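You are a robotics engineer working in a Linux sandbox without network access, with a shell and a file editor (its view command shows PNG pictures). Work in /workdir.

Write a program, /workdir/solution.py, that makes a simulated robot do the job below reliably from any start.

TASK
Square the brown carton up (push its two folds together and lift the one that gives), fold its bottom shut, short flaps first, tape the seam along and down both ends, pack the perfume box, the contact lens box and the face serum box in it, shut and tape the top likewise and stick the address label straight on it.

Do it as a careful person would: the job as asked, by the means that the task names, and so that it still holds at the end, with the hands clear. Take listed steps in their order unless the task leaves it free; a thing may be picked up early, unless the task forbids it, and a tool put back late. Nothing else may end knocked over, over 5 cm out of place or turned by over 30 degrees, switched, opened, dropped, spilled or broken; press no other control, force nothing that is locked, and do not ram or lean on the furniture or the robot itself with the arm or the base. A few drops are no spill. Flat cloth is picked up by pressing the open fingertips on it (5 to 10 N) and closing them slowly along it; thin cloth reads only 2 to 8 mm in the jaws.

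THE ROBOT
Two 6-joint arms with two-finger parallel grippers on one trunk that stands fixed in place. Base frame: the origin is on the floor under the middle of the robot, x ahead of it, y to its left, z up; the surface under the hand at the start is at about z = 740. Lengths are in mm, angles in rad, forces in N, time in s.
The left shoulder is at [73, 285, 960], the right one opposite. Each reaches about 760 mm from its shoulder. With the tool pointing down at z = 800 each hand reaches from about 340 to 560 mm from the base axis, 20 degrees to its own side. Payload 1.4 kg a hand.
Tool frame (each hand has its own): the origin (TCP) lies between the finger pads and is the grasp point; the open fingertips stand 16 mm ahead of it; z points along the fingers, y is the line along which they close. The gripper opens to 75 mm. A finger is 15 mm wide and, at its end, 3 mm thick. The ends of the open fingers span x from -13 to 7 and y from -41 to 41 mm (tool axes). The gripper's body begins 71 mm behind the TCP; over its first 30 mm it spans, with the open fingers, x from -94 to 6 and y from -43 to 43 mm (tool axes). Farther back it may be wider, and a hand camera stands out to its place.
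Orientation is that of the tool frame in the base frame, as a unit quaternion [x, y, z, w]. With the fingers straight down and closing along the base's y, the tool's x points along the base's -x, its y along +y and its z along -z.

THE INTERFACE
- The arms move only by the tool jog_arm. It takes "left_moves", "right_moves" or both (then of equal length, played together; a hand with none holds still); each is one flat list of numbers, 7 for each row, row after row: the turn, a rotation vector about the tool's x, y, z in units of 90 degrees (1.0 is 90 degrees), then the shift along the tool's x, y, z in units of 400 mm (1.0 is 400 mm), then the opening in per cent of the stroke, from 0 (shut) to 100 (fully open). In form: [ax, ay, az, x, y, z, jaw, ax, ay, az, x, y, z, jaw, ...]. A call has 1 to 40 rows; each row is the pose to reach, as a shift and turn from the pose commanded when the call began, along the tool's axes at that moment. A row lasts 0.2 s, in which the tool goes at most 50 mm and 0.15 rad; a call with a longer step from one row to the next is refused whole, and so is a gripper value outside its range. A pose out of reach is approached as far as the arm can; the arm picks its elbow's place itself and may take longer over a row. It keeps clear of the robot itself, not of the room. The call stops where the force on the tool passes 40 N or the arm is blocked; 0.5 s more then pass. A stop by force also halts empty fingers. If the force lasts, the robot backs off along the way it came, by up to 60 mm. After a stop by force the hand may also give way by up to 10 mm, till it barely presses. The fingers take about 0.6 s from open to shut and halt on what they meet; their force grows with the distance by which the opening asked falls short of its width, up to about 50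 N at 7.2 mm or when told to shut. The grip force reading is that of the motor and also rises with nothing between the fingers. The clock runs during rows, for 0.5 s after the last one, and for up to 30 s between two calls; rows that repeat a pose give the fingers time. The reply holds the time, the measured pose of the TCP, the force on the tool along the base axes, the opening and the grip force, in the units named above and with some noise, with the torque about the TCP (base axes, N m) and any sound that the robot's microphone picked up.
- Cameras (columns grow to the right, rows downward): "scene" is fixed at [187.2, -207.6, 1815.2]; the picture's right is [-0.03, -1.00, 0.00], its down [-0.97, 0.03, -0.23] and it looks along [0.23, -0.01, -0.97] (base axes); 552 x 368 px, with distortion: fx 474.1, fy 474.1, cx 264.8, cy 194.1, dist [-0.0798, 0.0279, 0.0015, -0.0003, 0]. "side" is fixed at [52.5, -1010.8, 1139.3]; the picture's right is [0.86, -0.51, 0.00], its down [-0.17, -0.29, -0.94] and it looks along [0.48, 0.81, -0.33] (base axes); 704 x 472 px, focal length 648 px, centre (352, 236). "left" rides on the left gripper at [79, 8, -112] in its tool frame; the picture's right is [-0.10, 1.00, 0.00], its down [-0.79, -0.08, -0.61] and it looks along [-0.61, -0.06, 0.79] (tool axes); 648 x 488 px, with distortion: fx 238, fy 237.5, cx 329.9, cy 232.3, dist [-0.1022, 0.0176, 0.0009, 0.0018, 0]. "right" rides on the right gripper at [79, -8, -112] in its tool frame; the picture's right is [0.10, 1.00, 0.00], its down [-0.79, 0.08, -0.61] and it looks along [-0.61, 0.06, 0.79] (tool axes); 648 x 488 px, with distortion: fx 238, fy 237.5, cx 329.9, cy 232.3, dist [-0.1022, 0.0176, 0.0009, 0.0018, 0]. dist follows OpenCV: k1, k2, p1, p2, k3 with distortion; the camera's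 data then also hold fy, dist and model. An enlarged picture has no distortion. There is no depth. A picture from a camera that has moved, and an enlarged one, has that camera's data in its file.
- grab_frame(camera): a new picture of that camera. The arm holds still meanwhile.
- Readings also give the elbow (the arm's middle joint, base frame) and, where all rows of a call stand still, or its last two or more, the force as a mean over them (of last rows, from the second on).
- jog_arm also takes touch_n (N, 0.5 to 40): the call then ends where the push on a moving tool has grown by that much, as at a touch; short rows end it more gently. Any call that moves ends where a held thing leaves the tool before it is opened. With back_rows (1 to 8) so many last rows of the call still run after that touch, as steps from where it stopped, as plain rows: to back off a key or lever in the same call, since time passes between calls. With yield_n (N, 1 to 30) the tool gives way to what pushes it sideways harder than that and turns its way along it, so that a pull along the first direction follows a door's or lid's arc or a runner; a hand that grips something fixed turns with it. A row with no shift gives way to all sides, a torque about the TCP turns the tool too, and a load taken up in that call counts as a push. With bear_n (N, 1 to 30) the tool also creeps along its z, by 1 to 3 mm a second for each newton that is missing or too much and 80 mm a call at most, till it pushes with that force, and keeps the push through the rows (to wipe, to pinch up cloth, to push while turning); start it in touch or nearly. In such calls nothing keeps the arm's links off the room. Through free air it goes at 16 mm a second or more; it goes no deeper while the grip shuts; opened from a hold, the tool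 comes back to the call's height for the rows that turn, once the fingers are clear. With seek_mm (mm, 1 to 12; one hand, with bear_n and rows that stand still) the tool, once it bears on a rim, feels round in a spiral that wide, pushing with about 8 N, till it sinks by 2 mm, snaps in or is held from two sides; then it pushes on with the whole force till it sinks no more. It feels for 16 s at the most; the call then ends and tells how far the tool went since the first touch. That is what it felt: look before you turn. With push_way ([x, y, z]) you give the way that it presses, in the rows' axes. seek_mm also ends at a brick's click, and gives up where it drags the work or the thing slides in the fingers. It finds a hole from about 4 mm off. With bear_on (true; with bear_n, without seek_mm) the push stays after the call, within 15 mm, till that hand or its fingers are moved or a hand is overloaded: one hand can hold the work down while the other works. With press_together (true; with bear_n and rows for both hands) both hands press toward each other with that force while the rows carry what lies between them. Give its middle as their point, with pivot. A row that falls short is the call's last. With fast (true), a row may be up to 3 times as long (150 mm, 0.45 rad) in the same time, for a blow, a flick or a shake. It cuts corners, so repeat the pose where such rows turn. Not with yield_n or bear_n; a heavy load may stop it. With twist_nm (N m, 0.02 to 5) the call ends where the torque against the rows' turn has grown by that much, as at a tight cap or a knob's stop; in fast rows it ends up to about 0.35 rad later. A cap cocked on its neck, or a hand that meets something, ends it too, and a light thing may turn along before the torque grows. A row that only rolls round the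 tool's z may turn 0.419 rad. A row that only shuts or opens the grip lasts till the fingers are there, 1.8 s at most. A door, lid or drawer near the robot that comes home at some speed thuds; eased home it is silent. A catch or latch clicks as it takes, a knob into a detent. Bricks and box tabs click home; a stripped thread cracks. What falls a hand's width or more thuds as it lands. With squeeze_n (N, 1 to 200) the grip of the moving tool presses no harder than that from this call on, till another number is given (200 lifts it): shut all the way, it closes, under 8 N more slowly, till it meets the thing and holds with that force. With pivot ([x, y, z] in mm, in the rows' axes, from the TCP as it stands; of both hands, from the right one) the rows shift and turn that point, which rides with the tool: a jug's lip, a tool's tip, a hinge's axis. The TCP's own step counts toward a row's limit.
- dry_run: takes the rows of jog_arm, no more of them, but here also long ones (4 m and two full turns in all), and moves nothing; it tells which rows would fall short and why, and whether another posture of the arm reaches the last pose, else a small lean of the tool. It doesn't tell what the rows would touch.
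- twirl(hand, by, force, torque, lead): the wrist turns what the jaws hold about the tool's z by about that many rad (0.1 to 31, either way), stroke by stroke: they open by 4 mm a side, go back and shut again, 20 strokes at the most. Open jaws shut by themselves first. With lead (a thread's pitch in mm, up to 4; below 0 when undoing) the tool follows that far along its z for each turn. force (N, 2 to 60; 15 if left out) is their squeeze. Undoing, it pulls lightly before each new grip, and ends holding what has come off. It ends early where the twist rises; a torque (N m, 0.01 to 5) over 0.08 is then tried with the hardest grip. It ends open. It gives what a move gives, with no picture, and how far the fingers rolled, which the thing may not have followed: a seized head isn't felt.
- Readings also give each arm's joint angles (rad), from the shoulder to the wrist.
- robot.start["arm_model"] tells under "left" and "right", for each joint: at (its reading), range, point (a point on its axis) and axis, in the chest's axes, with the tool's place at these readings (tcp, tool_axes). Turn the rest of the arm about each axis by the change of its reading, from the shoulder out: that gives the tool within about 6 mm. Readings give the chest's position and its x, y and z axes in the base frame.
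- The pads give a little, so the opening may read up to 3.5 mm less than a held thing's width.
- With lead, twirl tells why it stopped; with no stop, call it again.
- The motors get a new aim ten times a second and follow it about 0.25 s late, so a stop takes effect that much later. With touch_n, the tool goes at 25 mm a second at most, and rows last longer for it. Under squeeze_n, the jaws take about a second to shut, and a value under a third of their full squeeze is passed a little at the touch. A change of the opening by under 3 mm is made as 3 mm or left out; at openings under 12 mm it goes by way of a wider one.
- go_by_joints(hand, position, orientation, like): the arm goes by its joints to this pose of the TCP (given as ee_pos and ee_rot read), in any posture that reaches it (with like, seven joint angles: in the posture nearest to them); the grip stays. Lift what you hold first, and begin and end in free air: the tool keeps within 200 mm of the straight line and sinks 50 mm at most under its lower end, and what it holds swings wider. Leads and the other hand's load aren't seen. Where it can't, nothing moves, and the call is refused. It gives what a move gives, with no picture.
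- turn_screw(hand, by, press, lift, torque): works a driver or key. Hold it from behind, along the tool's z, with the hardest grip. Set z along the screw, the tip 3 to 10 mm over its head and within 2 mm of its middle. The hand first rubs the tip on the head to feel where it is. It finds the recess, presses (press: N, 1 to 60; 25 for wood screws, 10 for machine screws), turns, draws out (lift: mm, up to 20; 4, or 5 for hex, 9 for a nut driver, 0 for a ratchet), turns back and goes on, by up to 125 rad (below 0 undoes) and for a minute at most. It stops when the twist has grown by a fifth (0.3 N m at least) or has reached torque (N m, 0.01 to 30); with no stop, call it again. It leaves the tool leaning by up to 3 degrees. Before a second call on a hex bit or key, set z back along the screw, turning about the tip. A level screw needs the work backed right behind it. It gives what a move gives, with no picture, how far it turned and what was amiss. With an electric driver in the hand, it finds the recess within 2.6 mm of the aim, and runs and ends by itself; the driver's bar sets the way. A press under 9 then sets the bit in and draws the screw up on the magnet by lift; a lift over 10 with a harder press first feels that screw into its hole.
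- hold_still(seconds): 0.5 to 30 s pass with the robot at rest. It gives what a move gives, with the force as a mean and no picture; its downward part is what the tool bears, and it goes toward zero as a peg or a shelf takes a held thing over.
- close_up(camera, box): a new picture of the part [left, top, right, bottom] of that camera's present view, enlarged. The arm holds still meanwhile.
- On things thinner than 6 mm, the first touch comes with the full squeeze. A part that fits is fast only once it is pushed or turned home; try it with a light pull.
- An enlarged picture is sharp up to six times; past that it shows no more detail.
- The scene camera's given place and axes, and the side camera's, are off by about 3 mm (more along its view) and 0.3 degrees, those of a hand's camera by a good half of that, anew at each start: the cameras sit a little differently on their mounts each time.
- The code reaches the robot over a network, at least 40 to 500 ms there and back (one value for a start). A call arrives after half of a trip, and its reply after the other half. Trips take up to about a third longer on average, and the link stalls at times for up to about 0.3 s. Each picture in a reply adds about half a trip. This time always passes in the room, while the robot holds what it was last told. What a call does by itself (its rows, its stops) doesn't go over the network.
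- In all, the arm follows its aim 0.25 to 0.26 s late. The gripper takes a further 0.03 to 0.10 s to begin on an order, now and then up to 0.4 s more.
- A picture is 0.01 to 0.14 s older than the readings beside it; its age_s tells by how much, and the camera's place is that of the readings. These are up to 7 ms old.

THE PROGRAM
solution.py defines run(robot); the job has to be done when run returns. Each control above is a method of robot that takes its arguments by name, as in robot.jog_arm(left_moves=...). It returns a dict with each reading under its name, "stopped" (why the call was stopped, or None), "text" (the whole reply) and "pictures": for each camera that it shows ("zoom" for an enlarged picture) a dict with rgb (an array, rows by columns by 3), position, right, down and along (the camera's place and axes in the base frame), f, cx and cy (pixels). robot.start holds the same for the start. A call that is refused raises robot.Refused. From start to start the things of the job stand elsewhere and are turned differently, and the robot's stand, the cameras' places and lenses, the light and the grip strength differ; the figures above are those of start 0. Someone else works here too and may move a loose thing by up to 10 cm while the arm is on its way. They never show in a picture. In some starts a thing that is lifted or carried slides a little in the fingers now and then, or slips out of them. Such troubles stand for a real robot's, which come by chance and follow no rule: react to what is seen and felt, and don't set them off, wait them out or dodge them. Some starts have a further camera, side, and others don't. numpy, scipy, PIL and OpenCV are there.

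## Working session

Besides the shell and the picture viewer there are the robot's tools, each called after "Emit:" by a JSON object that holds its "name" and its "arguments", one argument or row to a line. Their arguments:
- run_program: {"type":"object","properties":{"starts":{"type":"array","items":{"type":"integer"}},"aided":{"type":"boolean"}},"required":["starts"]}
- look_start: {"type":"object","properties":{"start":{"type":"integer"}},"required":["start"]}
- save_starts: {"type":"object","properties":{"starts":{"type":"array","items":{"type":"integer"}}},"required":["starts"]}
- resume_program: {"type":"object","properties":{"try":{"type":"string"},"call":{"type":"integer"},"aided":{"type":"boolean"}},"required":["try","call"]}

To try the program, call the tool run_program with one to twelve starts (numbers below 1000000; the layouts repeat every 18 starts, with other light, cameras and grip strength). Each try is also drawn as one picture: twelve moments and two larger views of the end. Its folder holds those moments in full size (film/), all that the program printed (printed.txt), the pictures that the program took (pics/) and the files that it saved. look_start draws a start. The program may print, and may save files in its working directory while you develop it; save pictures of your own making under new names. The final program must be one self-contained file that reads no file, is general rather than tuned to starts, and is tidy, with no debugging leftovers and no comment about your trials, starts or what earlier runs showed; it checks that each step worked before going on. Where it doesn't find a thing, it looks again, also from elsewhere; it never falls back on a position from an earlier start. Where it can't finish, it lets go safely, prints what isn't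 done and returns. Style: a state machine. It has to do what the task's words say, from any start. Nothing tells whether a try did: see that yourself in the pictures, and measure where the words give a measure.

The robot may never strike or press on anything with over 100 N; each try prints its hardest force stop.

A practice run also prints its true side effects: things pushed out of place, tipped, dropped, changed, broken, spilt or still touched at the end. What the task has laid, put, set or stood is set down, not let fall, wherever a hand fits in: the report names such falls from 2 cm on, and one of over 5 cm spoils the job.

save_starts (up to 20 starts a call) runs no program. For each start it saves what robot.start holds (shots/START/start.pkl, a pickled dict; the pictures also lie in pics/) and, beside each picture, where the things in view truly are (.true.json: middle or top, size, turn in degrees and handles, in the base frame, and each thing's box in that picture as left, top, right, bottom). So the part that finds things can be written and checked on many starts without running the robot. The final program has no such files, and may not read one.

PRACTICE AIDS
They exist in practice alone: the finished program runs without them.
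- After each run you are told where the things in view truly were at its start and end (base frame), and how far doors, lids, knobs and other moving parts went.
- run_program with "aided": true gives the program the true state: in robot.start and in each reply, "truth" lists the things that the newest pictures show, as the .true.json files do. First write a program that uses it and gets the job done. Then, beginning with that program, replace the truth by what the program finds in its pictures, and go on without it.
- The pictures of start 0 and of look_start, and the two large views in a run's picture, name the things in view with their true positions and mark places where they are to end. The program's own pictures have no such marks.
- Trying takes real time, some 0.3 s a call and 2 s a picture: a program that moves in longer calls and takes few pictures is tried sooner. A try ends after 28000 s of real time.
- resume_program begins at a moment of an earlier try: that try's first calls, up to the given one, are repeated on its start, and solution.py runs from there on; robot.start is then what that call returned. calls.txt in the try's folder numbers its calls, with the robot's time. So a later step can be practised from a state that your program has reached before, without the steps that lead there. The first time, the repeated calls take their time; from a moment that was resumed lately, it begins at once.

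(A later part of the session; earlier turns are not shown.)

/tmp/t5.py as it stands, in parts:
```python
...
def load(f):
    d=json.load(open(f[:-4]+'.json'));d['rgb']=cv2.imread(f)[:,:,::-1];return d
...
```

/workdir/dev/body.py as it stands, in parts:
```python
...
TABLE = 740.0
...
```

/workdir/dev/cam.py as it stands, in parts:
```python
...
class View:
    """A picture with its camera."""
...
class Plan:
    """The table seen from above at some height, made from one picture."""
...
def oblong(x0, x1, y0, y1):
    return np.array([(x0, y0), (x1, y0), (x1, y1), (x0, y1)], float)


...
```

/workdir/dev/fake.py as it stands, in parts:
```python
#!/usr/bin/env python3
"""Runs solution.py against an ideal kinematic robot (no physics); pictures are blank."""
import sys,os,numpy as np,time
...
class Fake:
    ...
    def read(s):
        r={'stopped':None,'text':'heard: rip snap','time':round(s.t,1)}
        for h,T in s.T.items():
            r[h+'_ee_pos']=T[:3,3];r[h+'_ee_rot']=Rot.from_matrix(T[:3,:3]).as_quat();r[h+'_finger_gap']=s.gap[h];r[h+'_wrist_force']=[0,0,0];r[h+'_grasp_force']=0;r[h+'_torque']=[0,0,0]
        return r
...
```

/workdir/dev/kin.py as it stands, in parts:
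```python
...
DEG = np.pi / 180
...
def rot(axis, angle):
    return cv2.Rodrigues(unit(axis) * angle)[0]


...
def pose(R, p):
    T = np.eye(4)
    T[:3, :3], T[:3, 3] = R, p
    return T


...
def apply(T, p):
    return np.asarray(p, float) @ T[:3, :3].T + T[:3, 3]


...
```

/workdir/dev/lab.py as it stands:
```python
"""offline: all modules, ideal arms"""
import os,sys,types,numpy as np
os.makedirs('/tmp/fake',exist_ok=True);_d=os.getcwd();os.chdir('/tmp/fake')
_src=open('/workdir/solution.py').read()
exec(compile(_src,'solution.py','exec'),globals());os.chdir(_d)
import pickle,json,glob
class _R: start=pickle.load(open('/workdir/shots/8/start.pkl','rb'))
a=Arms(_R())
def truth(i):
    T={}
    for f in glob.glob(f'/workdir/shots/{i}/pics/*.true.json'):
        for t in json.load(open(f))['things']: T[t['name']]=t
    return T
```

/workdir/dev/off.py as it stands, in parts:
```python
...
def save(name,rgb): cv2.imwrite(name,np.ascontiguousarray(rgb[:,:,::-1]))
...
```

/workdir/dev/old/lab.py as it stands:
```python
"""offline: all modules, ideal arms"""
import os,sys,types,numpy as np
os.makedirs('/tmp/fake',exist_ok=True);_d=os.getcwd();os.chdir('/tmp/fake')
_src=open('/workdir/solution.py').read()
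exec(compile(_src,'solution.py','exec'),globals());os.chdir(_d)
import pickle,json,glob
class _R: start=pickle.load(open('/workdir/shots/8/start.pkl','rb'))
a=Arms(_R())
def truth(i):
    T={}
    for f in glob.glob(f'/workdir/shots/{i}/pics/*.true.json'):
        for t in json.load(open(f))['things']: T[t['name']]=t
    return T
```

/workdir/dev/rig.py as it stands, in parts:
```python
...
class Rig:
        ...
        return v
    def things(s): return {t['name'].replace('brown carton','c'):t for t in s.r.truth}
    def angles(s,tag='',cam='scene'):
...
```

View /tmp/a.png

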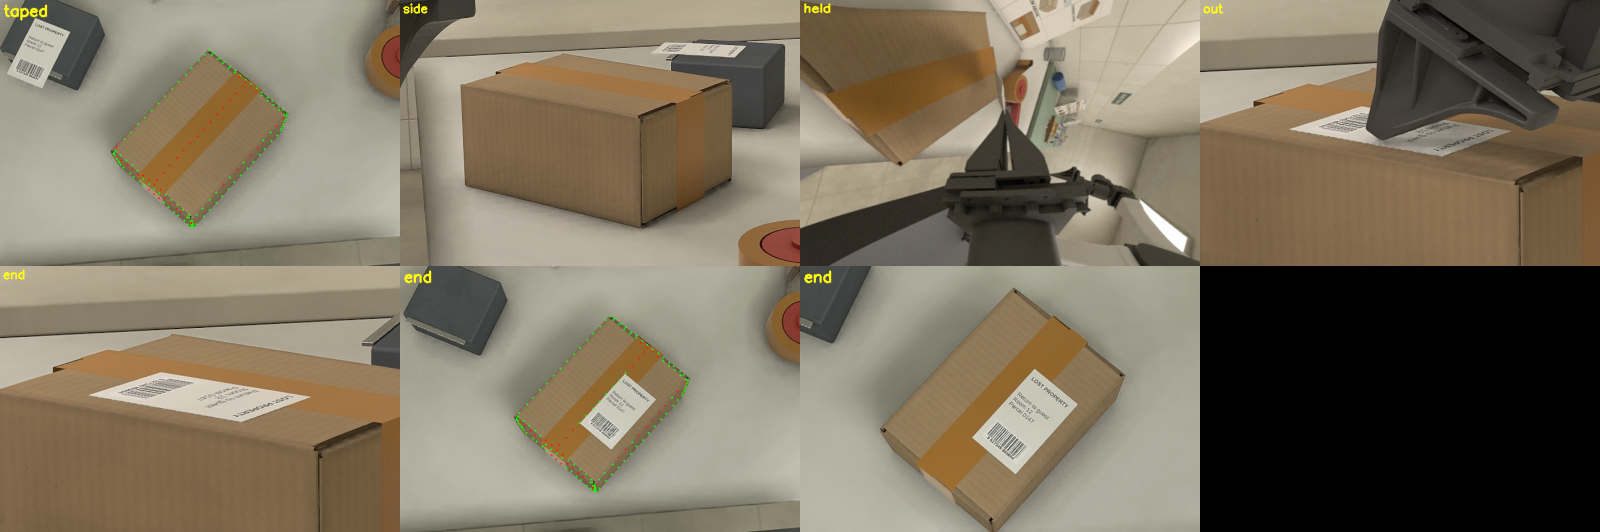

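```bash
cd /workdir
cat > /tmp/g.py <<'E'
exec(open('dev/lab.py').read())
from PIL import Image
ims=[]
for i in range(18):
    d=pickle.load(open(f'shots/{i}/start.pkl','rb'));v=View(d['pictures']['scene']);P=Plan(v,TABLE,4.6,(60,-850),(950,560))
    im=cv2.remap(v.rgb,P.px[...,0].astype(np.float32),P.px[...,1].astype(np.float32),cv2.INTER_LINEAR)
    for k,t in truth(i).items():
        if 'size' in t and 'centre' in t and (k.count(' ')<3 and not k.startswith('brown carton ') or 'leaf' in k):
            c=apply(pose(rot(Z,t['yaw']*DEG+1e-9),t['centre']),np.c_[oblong(-1,1,-1,1)*t['size'][:2]/2,np.zeros(4)])
            cv2.polylines(im,[((c[:,:2]-P.origin[:2])/P.step).astype(np.int32)],True,(255,255,0),1)
    im=np.ascontiguousarray(im.transpose(1,0,2)[::-1,::-1]);cv2.putText(im,str(i),(3,16),0,.6,(0,255,0),2)
    for x in(200,400,600,800):
        for y in(-600,-400,-200,0,200,400): cv2.circle(im,(int((560-y)/4.6),int((950-x)/4.6)),1,(255,0,0),-1)
    ims.append(im)
ims+=[0*im]*2
Image.fromarray(np.vstack([np.hstack(ims[k:k+5]) for k in range(0,20,5)])).save('/tmp/b.png')
print(set(k for i in range(18) for k in truth(i) if not k.startswith('brown carton ') or 'leaf' in k))
for i in range(18):
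    t=truth(i).get('brown carton leaflet');print(i,t and (t['centre'],t['size'],t['yaw']),end=' ')
E
python3 /tmp/g.py; cat dev/flat.py dev/sight.py
```

```text
{'perfume box', 'address label', 'label feeder', 'face serum box', 'contact lens box', 'brown carton'}
0 None 1 None 2 None 3 None 4 None 5 None 6 None 7 None 8 None 9 None 10 None 11 None 12 None 13 None 14 None 15 None 16 None 17 None 
# ---------------------------------------------------------------- the flat carton

# The carton's frame: origin on the table under the middle of the wall that lies undermost, x along
# that wall to the right, y toward the top flaps, z up.
FLAT_OUTLINE = [
    [(-102, -52), (-102, -123.5), (42, -123.5)], [(48, -127.3), (253.5, -127.3), (253.5, -53)],
    [(256.5, -50), (256.5, 50)], [(253.5, 53), (253.5, 127.3), (48, 127.3)],
    [(42, 123.5), (-102, 123.5), (-102, 52)], [(-106, 45), (-106, -45)]]


def flat_edges():
    lines = [[(u, v, min(12.5, 10.8 + 0.035 * u) if u < 45 else 12.5) for u, v in line] for line in FLAT_OUTLINE]
    points, along = (np.vstack(a) for a in zip(*map(edge_points, lines)))
    return points, along, np.cross(along, Z)


def guess_flat(view):
    brown = view.mask(BROWN)
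    parts = [(brown, oblong(-106, 256, -126, 126), 2.0), (brown, oblong(-126, 276, -146, 146), -1.29)]
    C, value = Plan(view, TABLE + 10, 4.0).match(parts, np.arange(-180, 0, 3) * DEG)
    return C if value > 0.75 else None


def fit_flat(view, C):
    """The flat carton's pose from a picture whose camera is known."""
    x, share, _ = fit_edges(view, flat_edges(), view.tint(BROWN), lambda x: inv(slid(C, x)) @ view.T,
                            (1, 1, 0.005), (14, 7, 4))
    return slid(C, x), share


def fit_camera(view, C, reaches=(32, 20, 10, 5, 3)):
    """A camera's pose from its picture of the flat carton."""
    start = inv(C) @ view.T
    x, share, normal = fit_edges(view, flat_edges(), view.tint(BROWN), lambda x: nudged(start, x),
                                 (0.005,) * 3 + (1,) * 3, reaches)
    return nudged(view.T, x), share, normal

# ---------------------------------------------------------------- finding the opened carton's shape in a picture

CORNERS = np.array(list(product((-1, 1), repeat=3)), float)
RIM, RIM_WAY = edge_points([(-1, -1, 0), (1, -1, 0), (1, 1, 0), (-1, 1, 0), (-1, -1, 0)], 2 / 14.5)


def covered(view, balls):
    """The pixels that balls cover."""
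    mask = np.zeros(view.size[::-1], np.uint8)
    depths = (balls[:, :3] - view.T[:3, 3]) @ view.T[:3, 2]
    for px, radius, depth in zip(view.project(balls[:, :3]), balls[:, 3], depths):
        cv2.circle(mask, tuple(int(v) for v in px), int((radius + 8) * view.f[0] / max(depth, 50)), 1, -1)
    return mask > 0


class Sight:
    """Tells how well a carton's shape explains an enlarged picture."""

    def __init__(self, view, hidden):
        self.view = view
        self.px_mm = view.f[0] / (view.T[2, 3] - TABLE - 100)
        off = np.linalg.norm(view.chroma - np.float32(BROWN_BOARD), axis=2) / np.linalg.norm(BROWN_BOARD)
        self.brown = np.where(hidden | (view.grey < 0.1), 0, np.clip((0.62 - off) * 6, -1, 1)).astype(np.float32)
        for colour in (PINK, BLUE, GREEN):
            self.brown[cv2.dilate(view.mask(colour).astype(np.uint8), np.ones((5, 5))) > 0] = 0
        logs = np.log(view.level + 0.08)
        dx, dy = (cv2.Sobel(logs, -1, *order) / 8 for order in ((1, 0), (0, 1)))
        self.slopes = cv2.GaussianBlur(np.dstack([(a * b).mean(2) for a, b in ((dx, dx), (dx, dy), (dy, dy))]), (0, 0), self.px_mm)
        self.open = (~hidden).astype(np.float32)

    def outline(self, T, half):
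        """The pixels that the panels cover."""
        mask = np.zeros(self.brown.shape, np.uint8)
        corners = np.einsum("pij,pcj->pci", T[:, :3, :3], CORNERS * half[:, None]) + T[:, None, :3, 3]
        for px in self.view.project(corners):
            cv2.fillConvexPoly(mask, cv2.convexHull((px * 16).astype(np.int32)), 1, shift=4)
        return mask

    def rims(self, T, half):
        """For points round each panel: how clear an edge the picture has there, and whether they are in view."""
        points = np.einsum("pij,pcj->pci", T[:, :3, :3], RIM * half[:, None]) + T[:, None, :3, 3]
        px = self.view.project(points)
        tangent = self.view.project(points + np.einsum("pij,cj->pci", T[:, :3, :3], RIM_WAY)) - px
        length = np.linalg.norm(tangent, axis=2) + 1e-6
        u, v = tangent[..., 1] / length, -tangent[..., 0] / length
        xx, xy, yy = np.moveaxis(self.view.at(self.slopes, px), 2, 0)
        across = np.sqrt(np.maximum(xx * u * u + 2 * xy * u * v + yy * v * v, 0)) * self.px_mm
        eye = np.einsum("pji,pj->pi", T[:, :3, :3], self.view.T[:3, 3] - T[:, :3, 3])
        local = np.einsum("qji,pcqj->pcqi", T[:, :3, :3], points[:, :, None] - T[:, :3, 3])
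        share = local[..., 2] / (local[..., 2] - eye[:, 2] + 1e-9)
        hit = local[..., :2] + share[..., None] * (eye[:, :2] - local[..., :2])
        behind = (share > 1e-3) & (share < 1) & (np.abs(hit) < half[:, :2] + 1).all(3)
        weight = ~behind.any(2) * self.view.at(self.open, px) * length / self.px_mm * (np.abs(RIM_WAY) @ half.T).T / 7
        return across / (across + 0.05), weight

    def score(self, K):
        T, half = (np.array(a) for a in zip(*K.panels()))
        area = float(cv2.sumElems(self.brown * self.outline(T, half))[0]) / self.px_mm ** 2
        clear, weight = self.rims(T[4:], half[4:])
        return area + 8 * ((clear - 0.4) * weight).sum()

    def agreement(self, K):
        """The share of the brown near the carton that its outline covers, less the share of that outline that isn't brown."""
        mask = self.outline(*(np.array(a) for a in zip(*K.panels())))
        size = int(24 * self.px_mm) | 1
        ring = cv2.dilate(mask, np.ones((size, size), np.uint8)) > mask
        rim = mask > cv2.erode(mask, np.ones((size, size), np.uint8))
        return (self.brown[rim].sum() - self.brown[ring].sum()) / (np.abs(self.brown[rim | ring]).sum() + 1)


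def varied(K, x):
    """The carton shifted by x[0:2], turned by x[2], skewed by x[3], and with its upper flaps bent by x[4:8] (mm, degrees)."""
    N = K.copy(slid(K.T, vec(x[0], x[1], x[2] * DEG + 1e-9)))
    N.skew = K.skew + x[3] * DEG
    N.flaps[K.upper] += np.asarray(x[4:]) * DEG
    return N.set_down() if abs(K.T[2, 1]) < 0.5 else N


def fit_carton(sight, K, spread):
    """The shape that explains the picture best, within about spread (as in varied) of K."""
    spread = np.array(spread, float)
    free = np.flatnonzero(spread)

    def value(x):
        return sight.score(varied(K, x)) - 60 * ((x[free] / spread[free]) ** 2).sum()

    def climb(x, steps, sizes):
        top = value(x)
        for size, count in sizes:
            for _ in range(8):
                before = top
                for step in steps:
                    wide = 1 if step[:3].any() else count
                    for trial in [x + n * size * step for n in range(-wide, wide + 1) if n]:
                        trial_value = value(trial)
                        if trial_value > top:
                            top, x = trial_value, trial
                if top - before < 5:
                    break
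        return top, x

    single = list(np.eye(8)[free] * vec(1, 1, 0.6, 1, 1, 1, 1, 1))
    upright = (spread[4:] > 0) & (K.flaps[K.upper] < 60 * DEG)
    rims_kept = [np.r_[way[:2], 0, 0, upright * [K.T[:3, :3] @ K.wall(i)[2] @ way / (FLAP * DEG) for i in range(4)]]
                 for way in (X, Y)]
    _, rough = climb(np.zeros(8), single[:3], ((16, 1), (6, 1), (3, 1)))
    starts = [rough + np.r_[8 * way[:2], np.zeros(6)] for way in (0 * X, K.far, -K.far, K.left, -K.left)]
    _, x = max((climb(x, (single + rims_kept)[::-1], ((3, 8), (2, 1))) for x in starts), key=lambda found: found[0])
    top, x = climb(x, single + rims_kept, ((2, 4), (1, 1), (0.5, 1)))
    return varied(K, x), top
```

View /tmp/b.png

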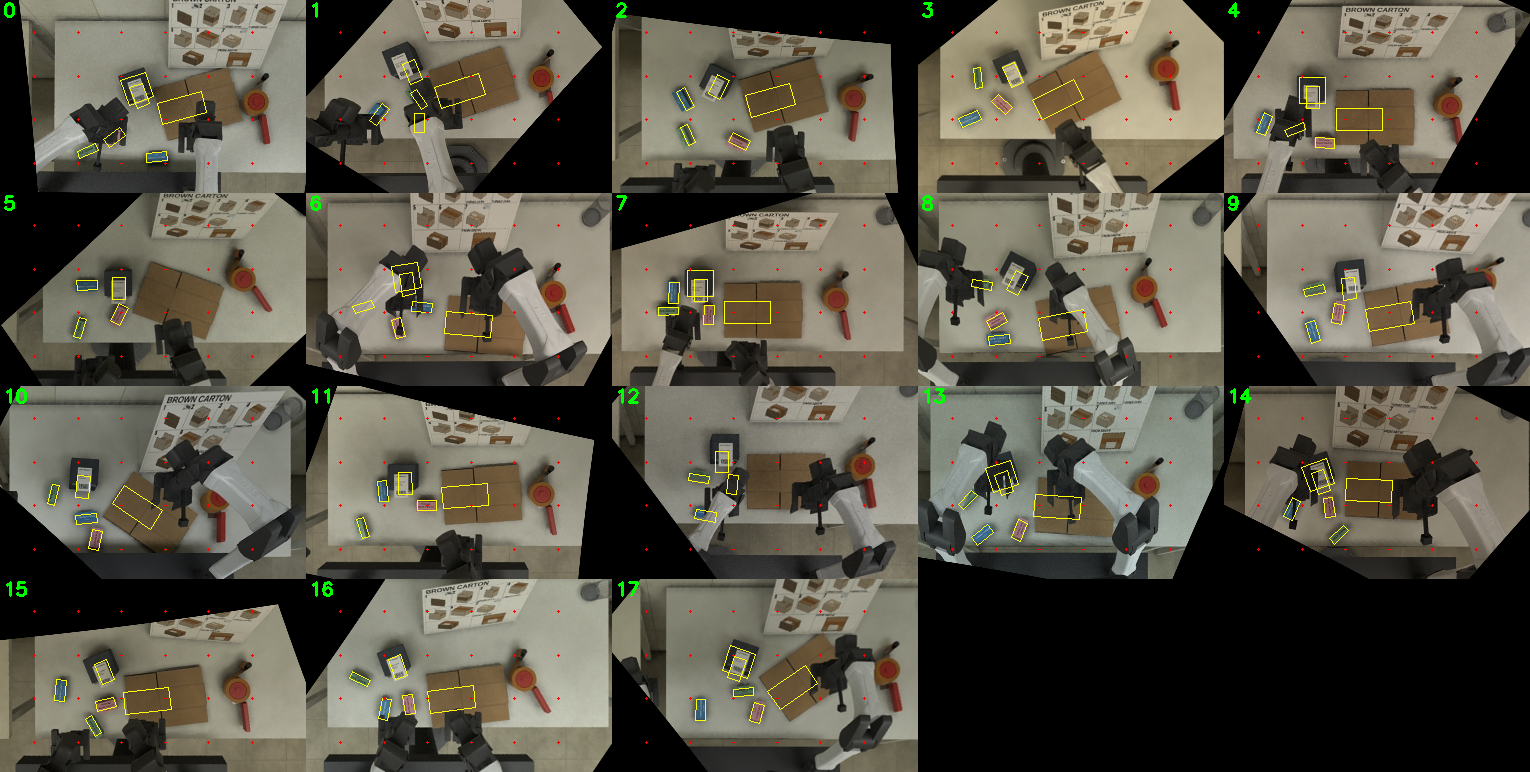

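```bash
cd /workdir && for f in x_flip x_turn x_pack; do echo "## $f"; cat dev/gone/$f.py; done; for r in 013 014 016 018 031 054; do echo "## $r"; sed -n '/^def run/,$p' runs/${r}_start8/solution.py | cut -c1-260; done
```

```text
## x_flip
def standing(x,y,yaw,up,xsign=-1):
    ux=rot(Z,yaw*DEG)@(xsign*Y);return pose(np.column_stack([ux,up*Z,np.cross(ux,up*Z)]),(x,y,TABLE+127))
def on_table(K,T,up=0):
    low=min((B[2,3]-np.abs(B[2,:3])@h) for B,h in K.copy(T).panels())
    return shifted(T,Z*(TABLE-low+up))
def pinch_(K,T,end,i,bend,sx,skewed=0,depth=22,off=0):
    """tool pose that holds a flap by its edge, the flap at angle bend"""
    crease,along,way,out=K.flap(end,i,bend*DEG)
    R=frame(-way,sx*along);R=R@rot(Y,skewed*DEG)
    return T@pose(R,crease+way*(FLAP-depth+16*0)+along*off)
def tumble(g,K,goal,end,boxes,hands=HANDS):
    a=g.a;i=2 if K.T[2,2]>0 else 0;k=4+(4 if end==LID else 0)+i
    crease=K.flap(end,i)[0];c0,c1=apply(K.T,crease),apply(goal,crease)
    fwd=goal[:3,:3]@K.wall(i)[2];axis=np.cross(Z,fwd)
    def at(phi,c,s=1):
        R=rot(axis,(phi-90)*DEG)@goal[:3,:3];R0=rot(axis,-90*DEG)@goal[:3,:3]
        R=blend(pose(K.T[:3,:3]@R0.T,0),np.eye(4),s)[:3,:3]@R
        return pose(R,c-R@crease)
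    top=c1-fwd*165;top[2]=TABLE+243
    seq=[(0,K.T)]+[(p,at(p,c0+(top-c0)*s,s)) for p,s in((12,.33),(26,.66),(55,1))]
    seq+=[(p,on_table(K,at(p,c1-fwd*d))) for p,d in((60,140),(70,90),(80,42),(90,0))]
    def steps(o):
        p0,p1,p2,sx,sk=o;out=[]
        for n,(phi,T) in enumerate(seq):
            b=phi-np.interp(n,(0,3,7),(p0,p1,p2));N=K.copy(T);N.flaps[end][i]=b*DEG;P=N.panels()
            out.append((pinch(K,T,end,i,b,sx,sk,depth=12),boxes,P[:k]+P[k+1:]))
        out.append((shifted(out[-1][0],-32*out[-1][0][:3,2]),)+out[-1][1:])
        first=pose(out[0][0][:3,:3],pinch(K,K.T,end,i,0,sx,sk,depth=5)[:3,3]);P=K.panels();P=P[:k]+P[k+1:]
        return [(shifted(first,-45*first[:3,2]+15*K.T[:3,1]*end),boxes,P),(first,boxes,P)]+out
    opts=sorted([(p0,p1,p2,sx,sk) for p0 in(20,30,40,50,60) for p1 in(55,65,75) for p2 in(55,65,75,85) for sx in(1,-1) for sk in(0,15,-15,30,-30,45,-45)],key=lambda o:o[0]-o[1]-o[2]+abs(o[4]))
    ch={h:best(a,h,opts,steps,50,12) for h in hands};log('tumble',ch)
    h=max(hands,key=lambda h:ch[h][1]);o=ch[h][0];back,first,*way,away=[s[0] for s in steps(o)]
    a.grip(h,75);a.travel(h,back,boxes+K.panels(),keep=12,jaws={h:100});a.move(h,first,speed=60);g.pic('side','pre')
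    a.move(h,way[0],speed=35,jaws={h:45});a.grip(h,0,squeeze_n=15);g.show('pinched',[h]);g.carton('pinched');g.pic('side','pinched')
    for k in(2,4,6,8):
        a.move(h,*way[k-2+(k==2):k],speed=70,spin=.4);g.show(str(k),[h]);N=g.carton(str(k));log('   off',apart(N.T,seq[k-1][1])[0],apart(N.T,seq[k-1][1])[1]/DEG);g.pic('side',str(k))
    a.grip(h,50,squeeze_n=200);a.move(h,away,speed=60)
    return g.carton('tumbled',expect=K.copy(goal))
## x_turn
def put_gun(g,G,boxes):
    a=g.a;h=RIGHT;H=g.m['H'];T=G@H;w=(apply(inv(H),(30,0,26)),4*Z)
    a.travel(h,a.exerting(h,shifted(T,50*Z),w),boxes,keep=15);a.move(h,a.exerting(h,shifted(T,6*Z),w),speed=60);g.show('above',[h]);a.move(h,T,speed=20);g.show('down',[h])
    a.grip(h,50);a.load[h]=None;a.move(h,shifted(T,70*Z),speed=60)
def sides(K):
    left=K.T[:3,0]*np.sign(K.T[1,0]);return np.cross(left,Z),left
TIP_CORNERS=np.array([(x,y,16) for x in(-8,5) for y in(-3,3)],float)
def touching(R,way): return TIP_CORNERS[np.argmax(TIP_CORNERS@R.T@way)]
def swing(g,K,x,y,boxes,f=7,hub=35,off=8,yaw1=0):
    a=g.a;far,left=sides(K);yaw0=np.arctan2(far[1],far[0])/DEG;far1=rot(Z,yaw1*DEG)[:,0]
    p0=K.T[:3,3]-hub*Z+off*far;high=TABLE+160;p1=vec(x,y,TABLE+HALF[1]+hub)+off*far1;up=vec(*p0[:2],high);p2=p1-35*far1+25*Z
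    seq=[(p0,yaw0,0),(up,yaw0,0),(up,yaw0,0),(up,yaw0,0),(vec(*(p0+p2)[:2]/2,high),(yaw0+yaw1)/2,.5),(vec(*p2[:2],high),yaw1,1),(p2,yaw1,1),(p1,yaw1,1)];end=len(seq)-1
    def at(h,o,n,gap=0):
        lean,w0,w1,spin=o;p,yaw,s=seq[n];fr,lf=rot(Z,yaw*DEG).T[:2];own=SIDE[h]*lf;way=w0+(w1-w0)*s
        if h==LEFT and n<3: way=spin=0
        d=own*np.cos(way*DEG)-fr*np.sin(way*DEG)
        R=frame(-Z*np.cos(lean*DEG)-d*np.sin(lean*DEG),np.cross(Z,d)*SIDE[h])@rot(Z,spin*DEG*SIDE[h])
        if h==LEFT and n==2: R=rot(lf,-25*DEG)@R
        return placed(R,p+own*(HALF[0]+gap),touching(R,-own+(1e-3*R[:,0] if h==LEFT else 0)))
    ch={};drum=lambda n:[block(*seq[n][0][:2],seq[n][1]*DEG,(280,2*HALF[0],300))]
    for h in HANDS:
        steps=lambda o:[(at(h,o,0,22),boxes+K.panels(),[])]+[(at(h,o,n),boxes,drum(n)) for n in range(end+1)]+[(at(h,o,end,22),boxes,[])]
        slant=lambda o:[at(h,o,n)[:3,0]@rot(Z,seq[n][1]*DEG)[:,1] for n in(3,end)]
        opts=[o for o in choices((48,42,55),(20,30,45),(30,20,45),(0,20)) if abs(sum(np.sign(slant(o))))==2 and min(np.abs(slant(o)))>.2]
        ch[h],v=best(a,h,opts,steps,0,9);log('swing',h,ch[h],v,slant(ch[h]))
    for h in HANDS:
        a.grip(h,0,squeeze_n=200);a.travel(h,at(h,ch[h],0,22),boxes+K.panels(),keep=12)
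    def aims(ns,f,gap=0): return {h:[a.exerting(h,at(h,ch[h],n,gap),(TIP,-f*SIDE[h]*rot(Z,seq[n][1]*DEG)[:,1]+(.5*Z if 0<n<end else 0))) for n in ns] for h in HANDS}
    def tell(tag):
        N=g.carton(tag);log('    ',[np.round(apply(inv(N.T),apply(a.at(h),(-1.5,0,16)))) for h in HANDS],[a.felt(h,TIP) for h in HANDS]);return N
    a.follow(aims([0],0),40);a.follow(aims([0],f),30);tell('squeezed')
    a.follow(aims([1],f),150);tell('lifted');a.follow(aims([2],f),60,.3);tell('tipped');a.follow(aims([3],f),60,.3);a.rest(1);tell('hung');g.pic('side','hung')
    a.follow(aims([4,5],f),80,.4);tell('carried')
    a.follow(aims([6,7],f),50);tell('down')
    a.follow(aims([end],0),40);a.follow(aims([end],0,22),50)
    N=K.copy(standing(x,y,yaw1,1,-1));N.T[2,3]=TABLE+52.2
    return g.carton('free',expect=N)
def clamped(h,p,yaw,lean,way,gap=0,roll=0):
    fr,lf=rot(Z,yaw*DEG).T[:2];own=SIDE[h]*lf;d=own*np.cos(way*DEG)-fr*np.sin(way*DEG)
    R=rot(lf,roll*DEG)@frame(-Z*np.cos(lean*DEG)-d*np.sin(lean*DEG),np.cross(Z,d)*SIDE[h])
    return placed(R,p+own*(HALF[0]+gap),touching(R,-own+1e-3*R[:,0]))
def carry(g,K,x,y,yaw1,boxes,f=7,hub=28,lift=25):
    a=g.a;far,left=sides(K);yaw0=np.arctan2(far[1],far[0])/DEG
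    p0=K.T[:3,3]+hub*Z;p1=vec(x,y,p0[2])
    seq=[(p0,yaw0)]+[(p0+(p1-p0)*s+lift*Z,yaw0+(yaw1-yaw0)*s) for s in(0,.5,1)]+[(p1,yaw1)];end=len(seq)-1
    moved=lambda n:K.copy(shifted(turned(K.T,Z,(seq[n][1]-yaw0)*DEG+1e-9,p0),seq[n][0]-p0))
    ch={}
    for h in HANDS:
        def steps(o):
            out=[(clamped(h,*seq[n],*o,22),boxes+moved(n).panels(),[]) for n in(0,end)]
            for n in range(end+1):
                T=clamped(h,*seq[n],*o);out+=[(T,boxes,moved(n).panels()),(a.exerting(h,T,(TIP,-f*SIDE[h]*rot(Z,seq[n][1]*DEG)[:,1])),[],[])]
            return out
        ch[h],v=best(a,h,choices((48,42,55,62),(15,0,30,45,-15)),steps,0,9);log('carry',h,ch[h],v)
    for h in HANDS:
        a.grip(h,0,squeeze_n=200);a.travel(h,clamped(h,*seq[0],*ch[h],22),boxes+K.panels(),keep=12)
    def aims(ns,f,gap=0): return {h:[a.exerting(h,clamped(h,*seq[n],*ch[h],gap),(TIP,-f*SIDE[h]*rot(Z,seq[n][1]*DEG)[:,1]+(.5*Z if 0<n<end else 0))) for n in ns] for h in HANDS}
    a.follow(aims([0],0),40);a.follow(aims([0],f),30);a.follow(aims([1],f),100);a.follow(aims([2,3],f),80,.4);g.carton('carried')
    a.follow(aims([4],f),40);a.follow(aims([end],0),40);a.follow(aims([end],0,22),50)
    return g.carton('set down',expect=moved(end))
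## x_pack
GOODS={'face serum box':(92,34,34),'contact lens box':(96,44,26),'perfume box':(88,46,36)}
FLOOR=TABLE+2*BOARD
def over(axis,p,pitch,roll=0):
    """tool over p, camera toward axis, its top leaning away from the camera by pitch"""
    across=np.cross(Z,axis);return pose(rot(axis,roll*DEG)@rot(across,-pitch*DEG)@frame(-Z,axis),p)
def pick(g,B,size,boxes,off=30):
    a=g.a;h=LEFT;z=TABLE+max(size[2]-4,22)
    def at(o,up=0):
        pitch,sx,roll=o;axis=sx*B[:3,0];return over(axis,vec(*B[:2,3],z+up)+off*axis,pitch,roll)
    o,v=best(a,h,choices((20,10,0,-10),(1,-1),(0,)),lambda o:[(at(o,u),boxes,[]) for u in(0,70)],size[1]+22,8);log('pick',o,v)
    a.grip(h,size[1]+22,squeeze_n=200);a.travel(h,at(o,70),boxes+[(B,np.array(size)/2)],keep=15);a.move(h,at(o),speed=70);a.settle({h:at(o)},1);a.grip(h,0,squeeze_n=8);g.show('picked',[h])
    H=inv(at(o))@B;pts=np.array([(x,0,0) for x in np.linspace(-1,1,4)*(size[0]/2-18)])
    a.load[h]=np.column_stack([apply(H,pts),np.full(4,23)]);a.move(h,at(o,70),speed=80);log('weight',a.force(h))
    return z-TABLE,o[0]
def pack(g,K,names,things,off=30):
    a=g.a;h=LEFT;far,left=sides(K);P=[b for k,b in enumerate(K.panels()) if not 4<=k<8]
    def at(across,z,s=off+3): return over(-left,vec(*K.T[:2,3],z)+far*across-left*s,20,10+across*.38)
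    top=TABLE+183+42
    for n,(name,across) in enumerate(zip(names,(12,-12,5))):
        size=GOODS[name];t=things[name];B=pose(rot(Z,t['yaw']*DEG),t['centre']);boxes=g.boxes(names[:n+1])
        z,pitch=pick(g,B,size,boxes+K.panels(),off)
        log('room',[(round(clearance(a.balls(h,at(across,u),size[1]+6),P)),round(a.solve(h,at(across,u))[1]/DEG)) for u in(top,880,820,FLOOR+z)])
        a.travel(h,at(across,top),boxes+K.panels(),keep=10);a.settle({h:at(across,top)},1)
        st=a.move(h,at(across,FLOOR+z+15),speed=70);g.pic('scene',f'in{n}');a.move(h,at(across,FLOOR+z),speed=30);g.show('set',[h]);log(st)
        a.grip(h,size[1]+9,squeeze_n=200);a.load[h]=None
        if n<2:
            e=(-16,20)[n];a.move(h,at(across,FLOOR+58),speed=60);a.grip(h,0);a.move(h,at(e,FLOOR+58),at(e,FLOOR+26),speed=50)
            a.move(h,at(5,FLOOR+26),speed=30,jaws={h:30/.75});a.grip(h,56);g.show('swept',[h]);a.grip(h,48);across=5
        a.move(h,at(across,top),speed=100);a.travel(h,pose(down(0),(300,200,950)),boxes+K.panels(),keep=10)
        N=g.carton('packed');log('   ',[(k[:7],np.round(apply(inv(N.T),v['centre'])),round(v['yaw']-np.arctan2(left[1],left[0])/DEG+90)%180-90,v['tilt']) for k,v in getattr(g,'seen',{}).items() if k in names[:n+1]]);g.zoom('scene',K.T[:3,3],140,f'p{n}')
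        K=N;far,left=sides(K)
    return K
## 013
def run(robot):
    g=Rig(robot,('012','a'))
    a=g.a;C=g.m['C'];boxes=g.boxes()+[(C@pose(np.eye(3),(75,0,6)),vec(182,128,6.5))]
    yaw=np.arctan2(C[1,1],C[0,1])/DEG
    R={LEFT:down(yaw,0,-28),RIGHT:down(yaw,0,24)}
    edge={LEFT:vec(-1.5,-3,16),RIGHT:vec(-1.5,3,16)}
    U={LEFT:-112,RIGHT:266};zero={}
    for h in HANDS:
        T=placed(R[h],apply(C,(U[h],-20,11)),edge[h]);log(h,'room',clearance(a.balls(h,shifted(T,-9*Z),0),g.boxes()))
        a.travel(h,shifted(T,50*Z),boxes,jaws={h:0});a.move(h,T);a.settle({h:T})
        for i in range(8):
            a.shift(h,-2*Z)
            if a.at(h)[2,3]-a.aim(h)[2,3]>2.5: break
        zero[h]=apply(inv(C)@a.at(h),edge[h])[2]-2.2
        g.zoom(h,apply(a.at(h),TIP),25,'t')
    log(zero)
    def servo(z,du=0,zl=3.6):
        w={}
        for h,zz,s in((LEFT,zl,-1),(RIGHT,z,1)):
            p=apply(inv(C)@a.at(h),edge[h]);w[h]=[shifted(a.aim(h),(zz+zero[h]-p[2])*Z+s*du*C[:3,0])]
        a.follow(w)
    a.shift(RIGHT,8*Z);a.shift(LEFT,3*Z)
    for i in range(3): servo(8.8)
    g.show('ready',F=C);g.zoom('side',apply(C,(256,-20,10)),30,'r');g.ck('b')
    for push in (5,3,3):
        for i in range(push): servo(8.8,-4)
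        servo(8.8);g.show('push',F=C);g.angles('pushed')
        g.zoom('side',apply(a.at(RIGHT),TIP),30,'p');g.zoom(LEFT,apply(a.at(LEFT),TIP),25,'p')
        for z in (14,20,28): servo(z)
        g.show('lift',F=C);T=g.angles('lifted');g.zoom('side',apply(C,(150,-10,10)),120,'l')
        if max(t['now'] for k,t in T.items() if k in('c left wall','c right wall'))>4: break
        for z in (20,14,8.8): servo(z)
    g.ck('c')
## 014
def run(robot):
    g=Rig(robot,('013','b'))
    a=g.a;C=g.m['C']
    yaw=np.arctan2(C[1,1],C[0,1])/DEG
    R={LEFT:down(yaw,0,-30),RIGHT:down(yaw,0,29)}
    edge={LEFT:vec(-1.5,-3,16),RIGHT:vec(-1.5,3,16)}
    zero={LEFT:-1.4,RIGHT:1.7};sg={LEFT:-1,RIGHT:1}
    def servo(z,zl,du=0):
        w={}
        for h,zz in((LEFT,zl),(RIGHT,z)):
            p=apply(inv(C)@a.at(h),edge[h]);G=placed(R[h],apply(C,(p[0]+sg[h]*du,-20,zz+zero[h])),edge[h])
            w[h]=[G@inv(a.at(h))@a.aim(h)]
        a.follow(w)
    for z,zl in((10.3,4.5),(11.8,4.5),(11,6)):
        for h,u,zz in((LEFT,-110,zl),(RIGHT,264,z)): a.move(h,placed(R[h],apply(C,(u,-20,zz+zero[h])),edge[h]),speed=40)
        servo(z,zl);servo(z,zl)
        for push in (5,3):
            for i in range(push): servo(z,zl,-5)
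            servo(z,zl);g.show('push',F=C);T=g.angles('pushed');log(z,zl,T.get('c right wall',{}).get('centre'),T.get('c left wall',{}).get('centre'))
            g.zoom('side',apply(a.at(RIGHT),TIP),25,'p')
            for dz in (6,14,22): servo(z+dz,zl)
            T=g.angles('lifted')
            if max(t['now'] for k,t in T.items() if k in('c left wall','c right wall'))>4:
                g.show('lift',F=C);g.zoom('side',apply(C,(150,-10,10)),120,'l');g.ck('c');return
            for dz in (14,6,0): servo(z+dz,zl)
        a.follow({h:[blend(a.aim(h),a.at(h),1.0)] for h in HANDS},speed=40)
## 016
def run(robot):
    g=Rig(robot,('014','c'))
    a=g.a;C=g.m['C'];h=RIGHT
    edge=vec(-1.5,3,16)
    def state(tag):
        g.r.grab_frame(camera='scene');T=g.things()
        th=[t['now'] for k,t in T.items() if k in('c left wall','c right wall')]+[180-t['now'] for k,t in T.items() if k=='c back wall']+[0]
        fz=[t['centre'][2] for k,t in T.items() if k.startswith('c front')]
        p=apply(inv(C)@a.at(h),edge);q=apply(inv(C)@a.aim(h),edge)
        log(tag,th[:1],fz[:1],'p',p,'dp',p-q,'dr',rotvec(a.at(h)[:3,:3]@a.aim(h)[:3,:3].T)@C[:3,:3]/DEG,'F',a.force(h)@C[:3,:3],round(a.solve(h,a.aim(h))[1],2));return th[0],(fz+[742])[0]
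    def step(dz,dp,pitch=0):
        p=apply(inv(C)@a.at(h),edge);q=apply(inv(C)@a.aim(h),edge)
        T=shifted(a.aim(h),dz*Z+(p[0]-dp-q[0])*C[:3,0])
        a.move(h,turned(T,C[:3,0],pitch*DEG,apply(T,edge)),speed=40)
    dp=40
    for i in range(26):
        th,fz=state('up')
        if th>88: break
        if fz>743: dp+=3;step(0,dp)
        else:
            dp-=2;step(10 if th<45 else 6,dp,1.0 if th>20 else 0)
        if i==10: g.pic('side','a')
    g.pic('side','b');g.ck('e')
    for i in range(8):
        T=shifted(a.aim(h),8*C[:3,0]);a.move(h,T,speed=40);state('back')
    a.rest(5);state('rest');g.pic('side','c');g.show('end',F=C)
## 018
def run(robot):
    g=Rig(robot,('016','e'))
    a=g.a;C=g.m['C'];h=RIGHT;u=C[:3,0]
    K=g.carton('start')
    a.shift(h,-3*Z,speed=20)
    a.move(LEFT,shifted(a.at(LEFT),-15*u+6*Z),shifted(a.at(LEFT),-70*u+30*Z),shifted(a.at(LEFT),-160*u+220*Z))
    def arc(th0,th1,T0,press):
        return [shifted(T0,(150-press)*(np.cos(t)*u+np.sin(t)*Z)-150*(np.cos(th0)*u+np.sin(th0)*Z)) for t in np.linspace(th0,th1,12)[1:]]
    T0=a.aim(h);th0=K.skew
    a.move(h,*arc(th0,150*DEG,T0,0),speed=50)
    K=g.carton('held');g.show('held',[h],C);g.pic('side','150')
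    back=arc(th0,150*DEG,T0,0)[::-1]
    for T in back[1::2]:
        a.move(h,T,speed=50);K=g.carton('back');g.show('  ',[h],C)
    a.shift(h,40*Z,speed=30);K=g.carton('free');g.ck('f')
    if abs(K.skew/DEG-90)>15: return
    K=flip(g,K,standing(370,-120,0,-1),g.boxes());g.pic('side','S');g.ck('g')
## 031
def run(robot):
    g=Rig(robot,('018','f'));a=g.a;boxes=g.boxes();K=g.carton('start')
    g.show('start')
    for h in HANDS: a.travel(h,PARK[h],boxes+K.panels())
    K=tumble(g,K,standing(400,-140,0,-1),BOTTOM,boxes)
    for h in HANDS: a.travel(h,PARK[h],boxes+K.panels())
    g.pic('side','end');g.carton('end');g.ck('g')
## 054
def run(robot):
    g=Rig(robot,('048','u'));a=g.a;K=g.carton('start');boxes=g.boxes()
    K=swing(g,K,370,-80,boxes,yaw1=0)
    if K.T[2,1]<.9: return
    K=carry(g,K,350,-80,-30,boxes)
    for h in HANDS: a.travel(h,PARK[h],boxes+K.panels())
    K=g.carton('end');g.ck('u')
    K=pack(g,K,list(GOODS),g.m['things']);g.ck('p')
```

```bash
cd /workdir && for r in 014 016 018; do echo "## $r"; grep -v TEXT runs/${r}_start8/log.txt | sed 's/np.float64//g; s/array//g; s/  */ /g' | cut -c1-150 | head -34; done; echo "## 031"; head -1 runs/031_start8/log.txt; grep -E "tumble|off" runs/031_start8/log.txt | cut -c1-170;  echo "## 054"; grep -E "^(swing|carry|pick|room)|  \[\('" runs/054_start8/log.txt | sed 's/np.float64//g; s/array//g; s/  */ /g' | cut -c1-200
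```

```text
## 014
push t=94.9 l tip [-96.6 -23.3 1.5] dp [-8.6 -6.1 -0.3] dr [-1.7 1.8 -0.1] F [-6.9 2.6 13.1] gap 0.0
push t=94.9 r tip [261.7 -22.2 9.4] dp [18.6 7.4 -9.8] dr [ 2. -5.1 1.7] F [ 3. -1.6 0.3] gap 0.0
pushed carton None None None bb=0 bw=178 fb=0 ft=0 lb=0 lt=0 lw=2 rb=-0 rt=-0 rw=2
10.3 4.5 [376.0, -291.0, 745.0] [334.0, -85.0, 749.0]
lifted carton None None None bb=0 bw=178 fb=0 ft=0 lb=0 lt=0 lw=2 rb=-0 rt=-0 rw=2
push t=103.8 l tip [-95.1 -22.7 0.9] dp [-21.1 -14.8 -5.2] dr [-3.9 4.9 -1.5] F [-16.1 -1.4 17.8] gap 0.0
push t=103.8 r tip [261. -19.7 9.9] dp [ 31.6 9.6 -15.9] dr [ 3.4 -8.8 3.7] F [ 7. -3.2 1.1] gap 0.0
pushed carton None None None bb=0 bw=178 fb=0 ft=0 lb=0 lt=0 lw=2 rb=-0 rt=-0 rw=2
10.3 4.5 [378.0, -291.0, 745.0] [335.0, -85.0, 749.0]
lifted carton None None None bb=0 bw=175 fb=0 ft=0 lb=0 lt=0 lw=5 rb=-0 rt=-0 rw=5
lift t=106.7 l tip [-94.5 -22.2 1.1] dp [-20.6 -17. -6.7] dr [-4.2 4.8 -1.5] F [-13.8 0.5 15.1] gap 0.0
lift t=106.7 r tip [260.6 -23.4 33.6] dp [ 31. 4.3 -18. ] dr [ 2.3 -8.6 3.6] F [11.4 0.5 -2.9] gap 0.0
CK c 94
## 016
up [4.8] [747.0] p [258. -21.8 35.1] dp [ 32.7 4.1 -19.6] dr [ 2.3 -8.6 3.6] F [10.4 0.7 -2.2] 0.4
up [10.7] [742.0] p [255.7 -19. 32.9] dp [ 40.7 7. -21.8] dr [ 4. -10.4 4.5] F [18.2 1.9 1.2] 0.43
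up [14.5] [742.0] p [253.5 -19. 42.8] dp [ 38.8 7. -21.9] dr [ 3.5 -10.2 4.6] F [13.4 0.1 -2. ] 0.4
up [18.8] [742.0] p [250.7 -21.6 53.9] dp [ 36.2 4.4 -20.8] dr [ 2.8 -9.6 4.3] F [12. 1.6 -0.9] 0.37
up [22.8] [742.0] p [246.2 -23.1 65.8] dp [ 32.5 2.8 -18.9] dr [ 2.6 -8.9 3.9] F [13.1 0.5 0.2] 0.34
up [28.4] [742.0] p [240.3 -23.6 78.9] dp [ 29. 2.4 -15.8] dr [ 2.1 -7.5 3.3] F [12.5 2.7 0.8] 0.33
up [33.7] [742.0] p [233.5 -24.6 90. ] dp [ 26.2 1.4 -14.7] dr [ 1.6 -7.3 3. ] F [10.8 0.7 1.5] 0.33
up [39.9] [742.0] p [224.5 -24.8 103.1] dp [ 22. 1.1 -11.6] dr [ 1.1 -6.1 2.3] F [12.1 5.4 2.7] 0.32
up [45.8] [742.0] p [214.4 -25.3 114.6] dp [ 18.9 0.7 -10.1] dr [ 1. -4.9 1.9] F [11. 2.9 4. ] 0.32
up [51.8] [742.0] p [203.1 -25.9 124.7] dp [15.7 0. -6. ] dr [ 0.7 -4.4 1.4] F [12.1 3.3 8.6] 0.34
up [57.3] [742.0] p [191.7 -26.9 133.2] dp [13.6 -1. -3.5] dr [ 0.5 -3.7 1.2] F [11.7 0.9 9.9] 0.36
up [65.2] [743.0] p [176.1 -26. 142.9] dp [7.5 0. 0.2] dr [ 0.5 -1.7 0.3] F [10.1 3.3 10.1] 0.38
up [73.1] [743.0] p [157.8 -25.5 151.2] dp [2.7 0.5 2.5] dr [-0.1 -0. -0.1] F [5.9 2.6 4.7] 0.41
up [80.2] [743.0] p [140.1 -25.8 156. ] dp [1.2 0.1 1.3] dr [ 0. 0.1 -0.2] F [5.9 4.6 2.7] 0.44
up [85.0] [744.0] p [126.5 -25.8 160. ] dp [ 3.4 0.2 -0.7] dr [ 0.2 -0.5 0.4] F [ 3.8 3.1 -0.2] 0.48
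up [92.1] [743.0] p [109.3 -26.2 159.2] dp [ 2.8 -0.3 -1.5] dr [-0.1 -0.5 0.4] F [2.7 2.3 1.7] 0.53
CK e 128
back [89.7] [744.0] p [115.7 -26. 160.1] dp [ 1.2 -0.1 -0.6] dr [-0.1 -0.5 -0. ] F [-1.5 -3.1 -1.1] 0.51
back [86.5] [744.0] p [123.7 -25.9 159.9] dp [ 1.2 0. -0.8] dr [-0.1 -0.4 -0. ] F [-1.5 -3.8 -0.4] 0.48
back [83.4] [745.0] p [131.5 -25.5 160.2] dp [ 1. 0.4 -0.5] dr [ 0.1 -0.4 -0.1] F [-2.5 -4.1 -0.5] 0.46
back [80.1] [745.0] p [139.7 -25.2 159.8] dp [ 1.2 0.7 -0.9] dr [ 0.2 -0.4 -0.1] F [-2. -4.6 0.4] 0.44
back [76.2] [746.0] p [147.7 -25.5 161. ] dp [1.2 0.4 0.3] dr [ 0.2 -0.2 -0.1] F [-2.1 -4.2 0. ] 0.42
back [73.1] [747.0] p [154.8 -24.5 159.9] dp [ 0.3 1.4 -0.8] dr [ 0.3 -0.2 -0.2] F [-2.5 -4.2 -0.8] 0.39
back [38.1] [744.0] p [162. -25.1 161.6] dp [-0.5 0.8 0.9] dr [ 0. 0. -0.3] F [-3.1 -4. -0.8] 0.37
back [37.4] [745.0] p [169.8 -25.1 161. ] dp [-0.7 0.9 0.3] dr [ 0.1 0.2 -0.3] F [-3.7 -4.6 -0.2] 0.35
rest [37.4] [745.0] p [170.1 -24.7 161.2] dp [-0.4 1.3 0.5] dr [ 0.2 0.2 -0.4] F [-2.7 -2.7 -0.1] 0.35
end t=142.8 l tip [-74.7 -7.2 8.3] dp [-1.7 -3. -0.3] dr [-0.5 0.5 -0.7] F [-3.6 -1.6 3.2] gap 0.0
end t=142.8 r tip [172.3 -26.1 159.1] dp [-0.4 1.1 0.4] dr [ 0.2 0.2 -0.4] F [-2.7 -2.7 -0.1] gap 0.0
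## 018
start t=0 at [ 337.3 -116.5 820. ] x [ 17 -99 -1] y [99 17 0] skew 92 B [0 0 0 0] L [0 0 0 0] e1 
held t=137.3 at [320.5 -22.8 796.5] x [ 12 -99 0] y [99 12 0] skew 135 B [0 0 0 0] L [0 0 0 0] e1 lt
held t=137.3 r tip [-37.2 -30.5 111. ] dp [-19.5 -2.8 28.4] dr [-2.2 9.9 -0.3] F [ 9.9 -0.5 25.1] gap 0.0
back t=138.9 at [320.4 -27.8 796.5] x [ 12 -99 0] y [99 12 0] skew 135 B [0 0 0 0] L [0 0 0 0] e0 lt
 t=138.9 r tip [-29.4 -29. 113.4] dp [-19.4 -1.3 19.5] dr [-1.4 8.3 0.1] F [-3.3 2.1 6.5] gap 0.0
back t=140.7 at [323. -59.9 797.5] x [ 19 -98 0] y [98 19 0] skew 134 B [0 0 0 0] L [0 0 0 0] e1 lt
 t=140.7 r tip [ 4.5 -28.7 116.9] dp [-4.7 -1.3 3.3] dr [-0.7 2. -0.2] F [-1.2 -0.1 -2.1] gap 0.0
back t=142.4 at [325.5 -71.2 805.3] x [ 20 -98 0] y [98 20 0] skew 124 B [0 0 0 0] L [0 0 0 0] e1 
 t=142.4 r tip [ 26.8 -28.5 132.5] dp [-4. -1.1 1.7] dr [-0.5 1.3 -0.5] F [-1.9 0.1 -0.5] gap 0.0
back t=144.2 at [328. -83.8 812.5] x [ 19 -98 0] y [98 19 0] skew 113 B [0 0 0 0] L [0 0 0 0] e1 
 t=144.2 r tip [ 52.7 -26.9 146.2] dp [-2.4 0.4 2.3] dr [-0.2 1.1 -0.5] F [-1.5 -3.2 0.1] gap 0.0
back t=146.0 at [330.5 -96.5 816.7] x [ 19 -98 0] y [98 19 0] skew 103 B [0 0 0 0] L [0 0 0 0] e1 
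 t=146.0 r tip [ 78.2 -27.1 153.9] dp [-3.1 0.1 1.7] dr [ 0.1 0.8 -0.5] F [-2.4 -3.6 0.1] gap 0.0
free t=148.5 at [ 334.3 -115.2 818.6] x [ 20 -98 0] y [98 20 0] skew 88 B [0 0 0 0] L [0 0 0 0] e1 
CK f 155
flip left (30, 300, 1) 11.2
flip right (40, 270, -1) 22
squeezed t=164.4 l tip [317. -3.6 806.2] dp [-0.2 7.1 -6.3] dr [1.8 0.8 0.9] F [-1.7 6.7 2.8] gap 59.4
squeezed t=164.4 r tip [ 355.9 -221. 810.5] dp [ 1.1 -2.7 -3.9] dr [-1. -0.8 0.6] F [ 1.5 -4.9 -0.9] gap 0.0
mid t=167.4 l tip [341.6 -11.5 909.4] dp [1.4 1. 0.1] dr [ 0. -0.4 0. ] F [-4.6 1.6 -0.8] gap 59.4
mid t=167.4 r tip [ 361.7 -222.7 900.7] dp [-0.7 -0.9 -2.5] dr [-0.5 -0.6 0.5] F [ 4.5 -1.3 -1. ] gap 0.0
down t=170.5 l tip [364.9 -15.3 914.2] dp [ 0.2 -0.1 47.7] dr [-5.4 11.7 4.8] F [-2.6 12.9 21.8] gap 57.4
down t=170.5 r tip [ 367.5 -220.4 898.1] dp [-2.7 3. 32.8] dr [ 8.4 2.5 -3.1] F [ -6.1 -29.6 25.2] gap 0.0
down t=170.5 at [ 329.1 -111.3 819. ] x [ 7 -100 0] y [100 7 -3] skew 81 B [0 0 0 0] L [2 0 7 0] e1 
flipped t=173.3 at [ 330.1 -102.1 821. ] x [ 7 -100 0] y [100 7 -5] skew 88 B [0 0 0 0] L [ 3 0 2 -1] e1 
CK g 172
## 031
start t=0 at [ 334.3 -115.2  818.5] x [ 20 -98   0] y [98 20  0] skew 88 B [0 0 0 0] L [0 0 0 0] e1 ft
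tumble {'left': ((40, 75, 65, 1, -30), 12), 'right': ((60, 75, 75, -1, 0), 12)}
   off 23.909511337146935 5.539819635457858
   off 23.0734333606081 16.087708164195387
   off 20.750245655697846 9.078053634260954
   off 15.29900736549034 8.876835924408882
tumbled t=186.9 at [ 366.5 -139.5  866.3] x [   7 -100    0] y [   0    0 -100] skew 79 B [ 1 -1  4  0] L [5 0 1 0] e1 ft
## 054
swing left (48, 20, 30, 0) 9 [(-0.3420201433256687), (-0.49999999999999994)]
swing right (48, 20, 30, 0) 9 [(0.3420201433256687), (0.49999999999999994)]
carry left (48, 15) 9
carry right (48, 0) 9
pick (20, 1, 0) 8
picked t=674.7 l tip [519.4 228.3 754.3] dp [ 0.4 -1.5 5. ] dr [ 0. -0.6 0. ] F [-2.5 -0.3 1.2] gap 33.6
room [(36, 12), (19, 12), (10, 12), (8, 12)]
 [('face se', ([ -5., -28., -46.]), 18, 0)]
pick (10, -1, 0) 6.882593334800201
picked t=714.7 l tip [274.3 150.7 745.7] dp [ 1.1 -1.5 1.1] dr [-0. -0.8 0.5] F [-0.8 0.1 0.6] gap 43.4
room [(51, 10), (22, 10), (12, 10), (7, 10)]
 [('contact', ([ 7., -32., 51.]), 1, 0), ('face se', ([ -2., -28., -59.]), -1, 0)]
pick (20, 1, 0) 8
picked t=753.6 l tip [340.1 226.3 756.6] dp [ 0.9 -1.7 1.5] dr [-0. -0.9 0.5] F [-0.6 -0.2 0.1] gap 46.2
room [(34, 12), (10, 12), (13, 12), (4, 12)]
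 [('perfume', ([ 5., -27., -12.]), -1, 0), ('contact', ([ 7., -32., 51.]), 2, 0), ('face se', ([ -2., -28., -59.]), 0, 0)]
```

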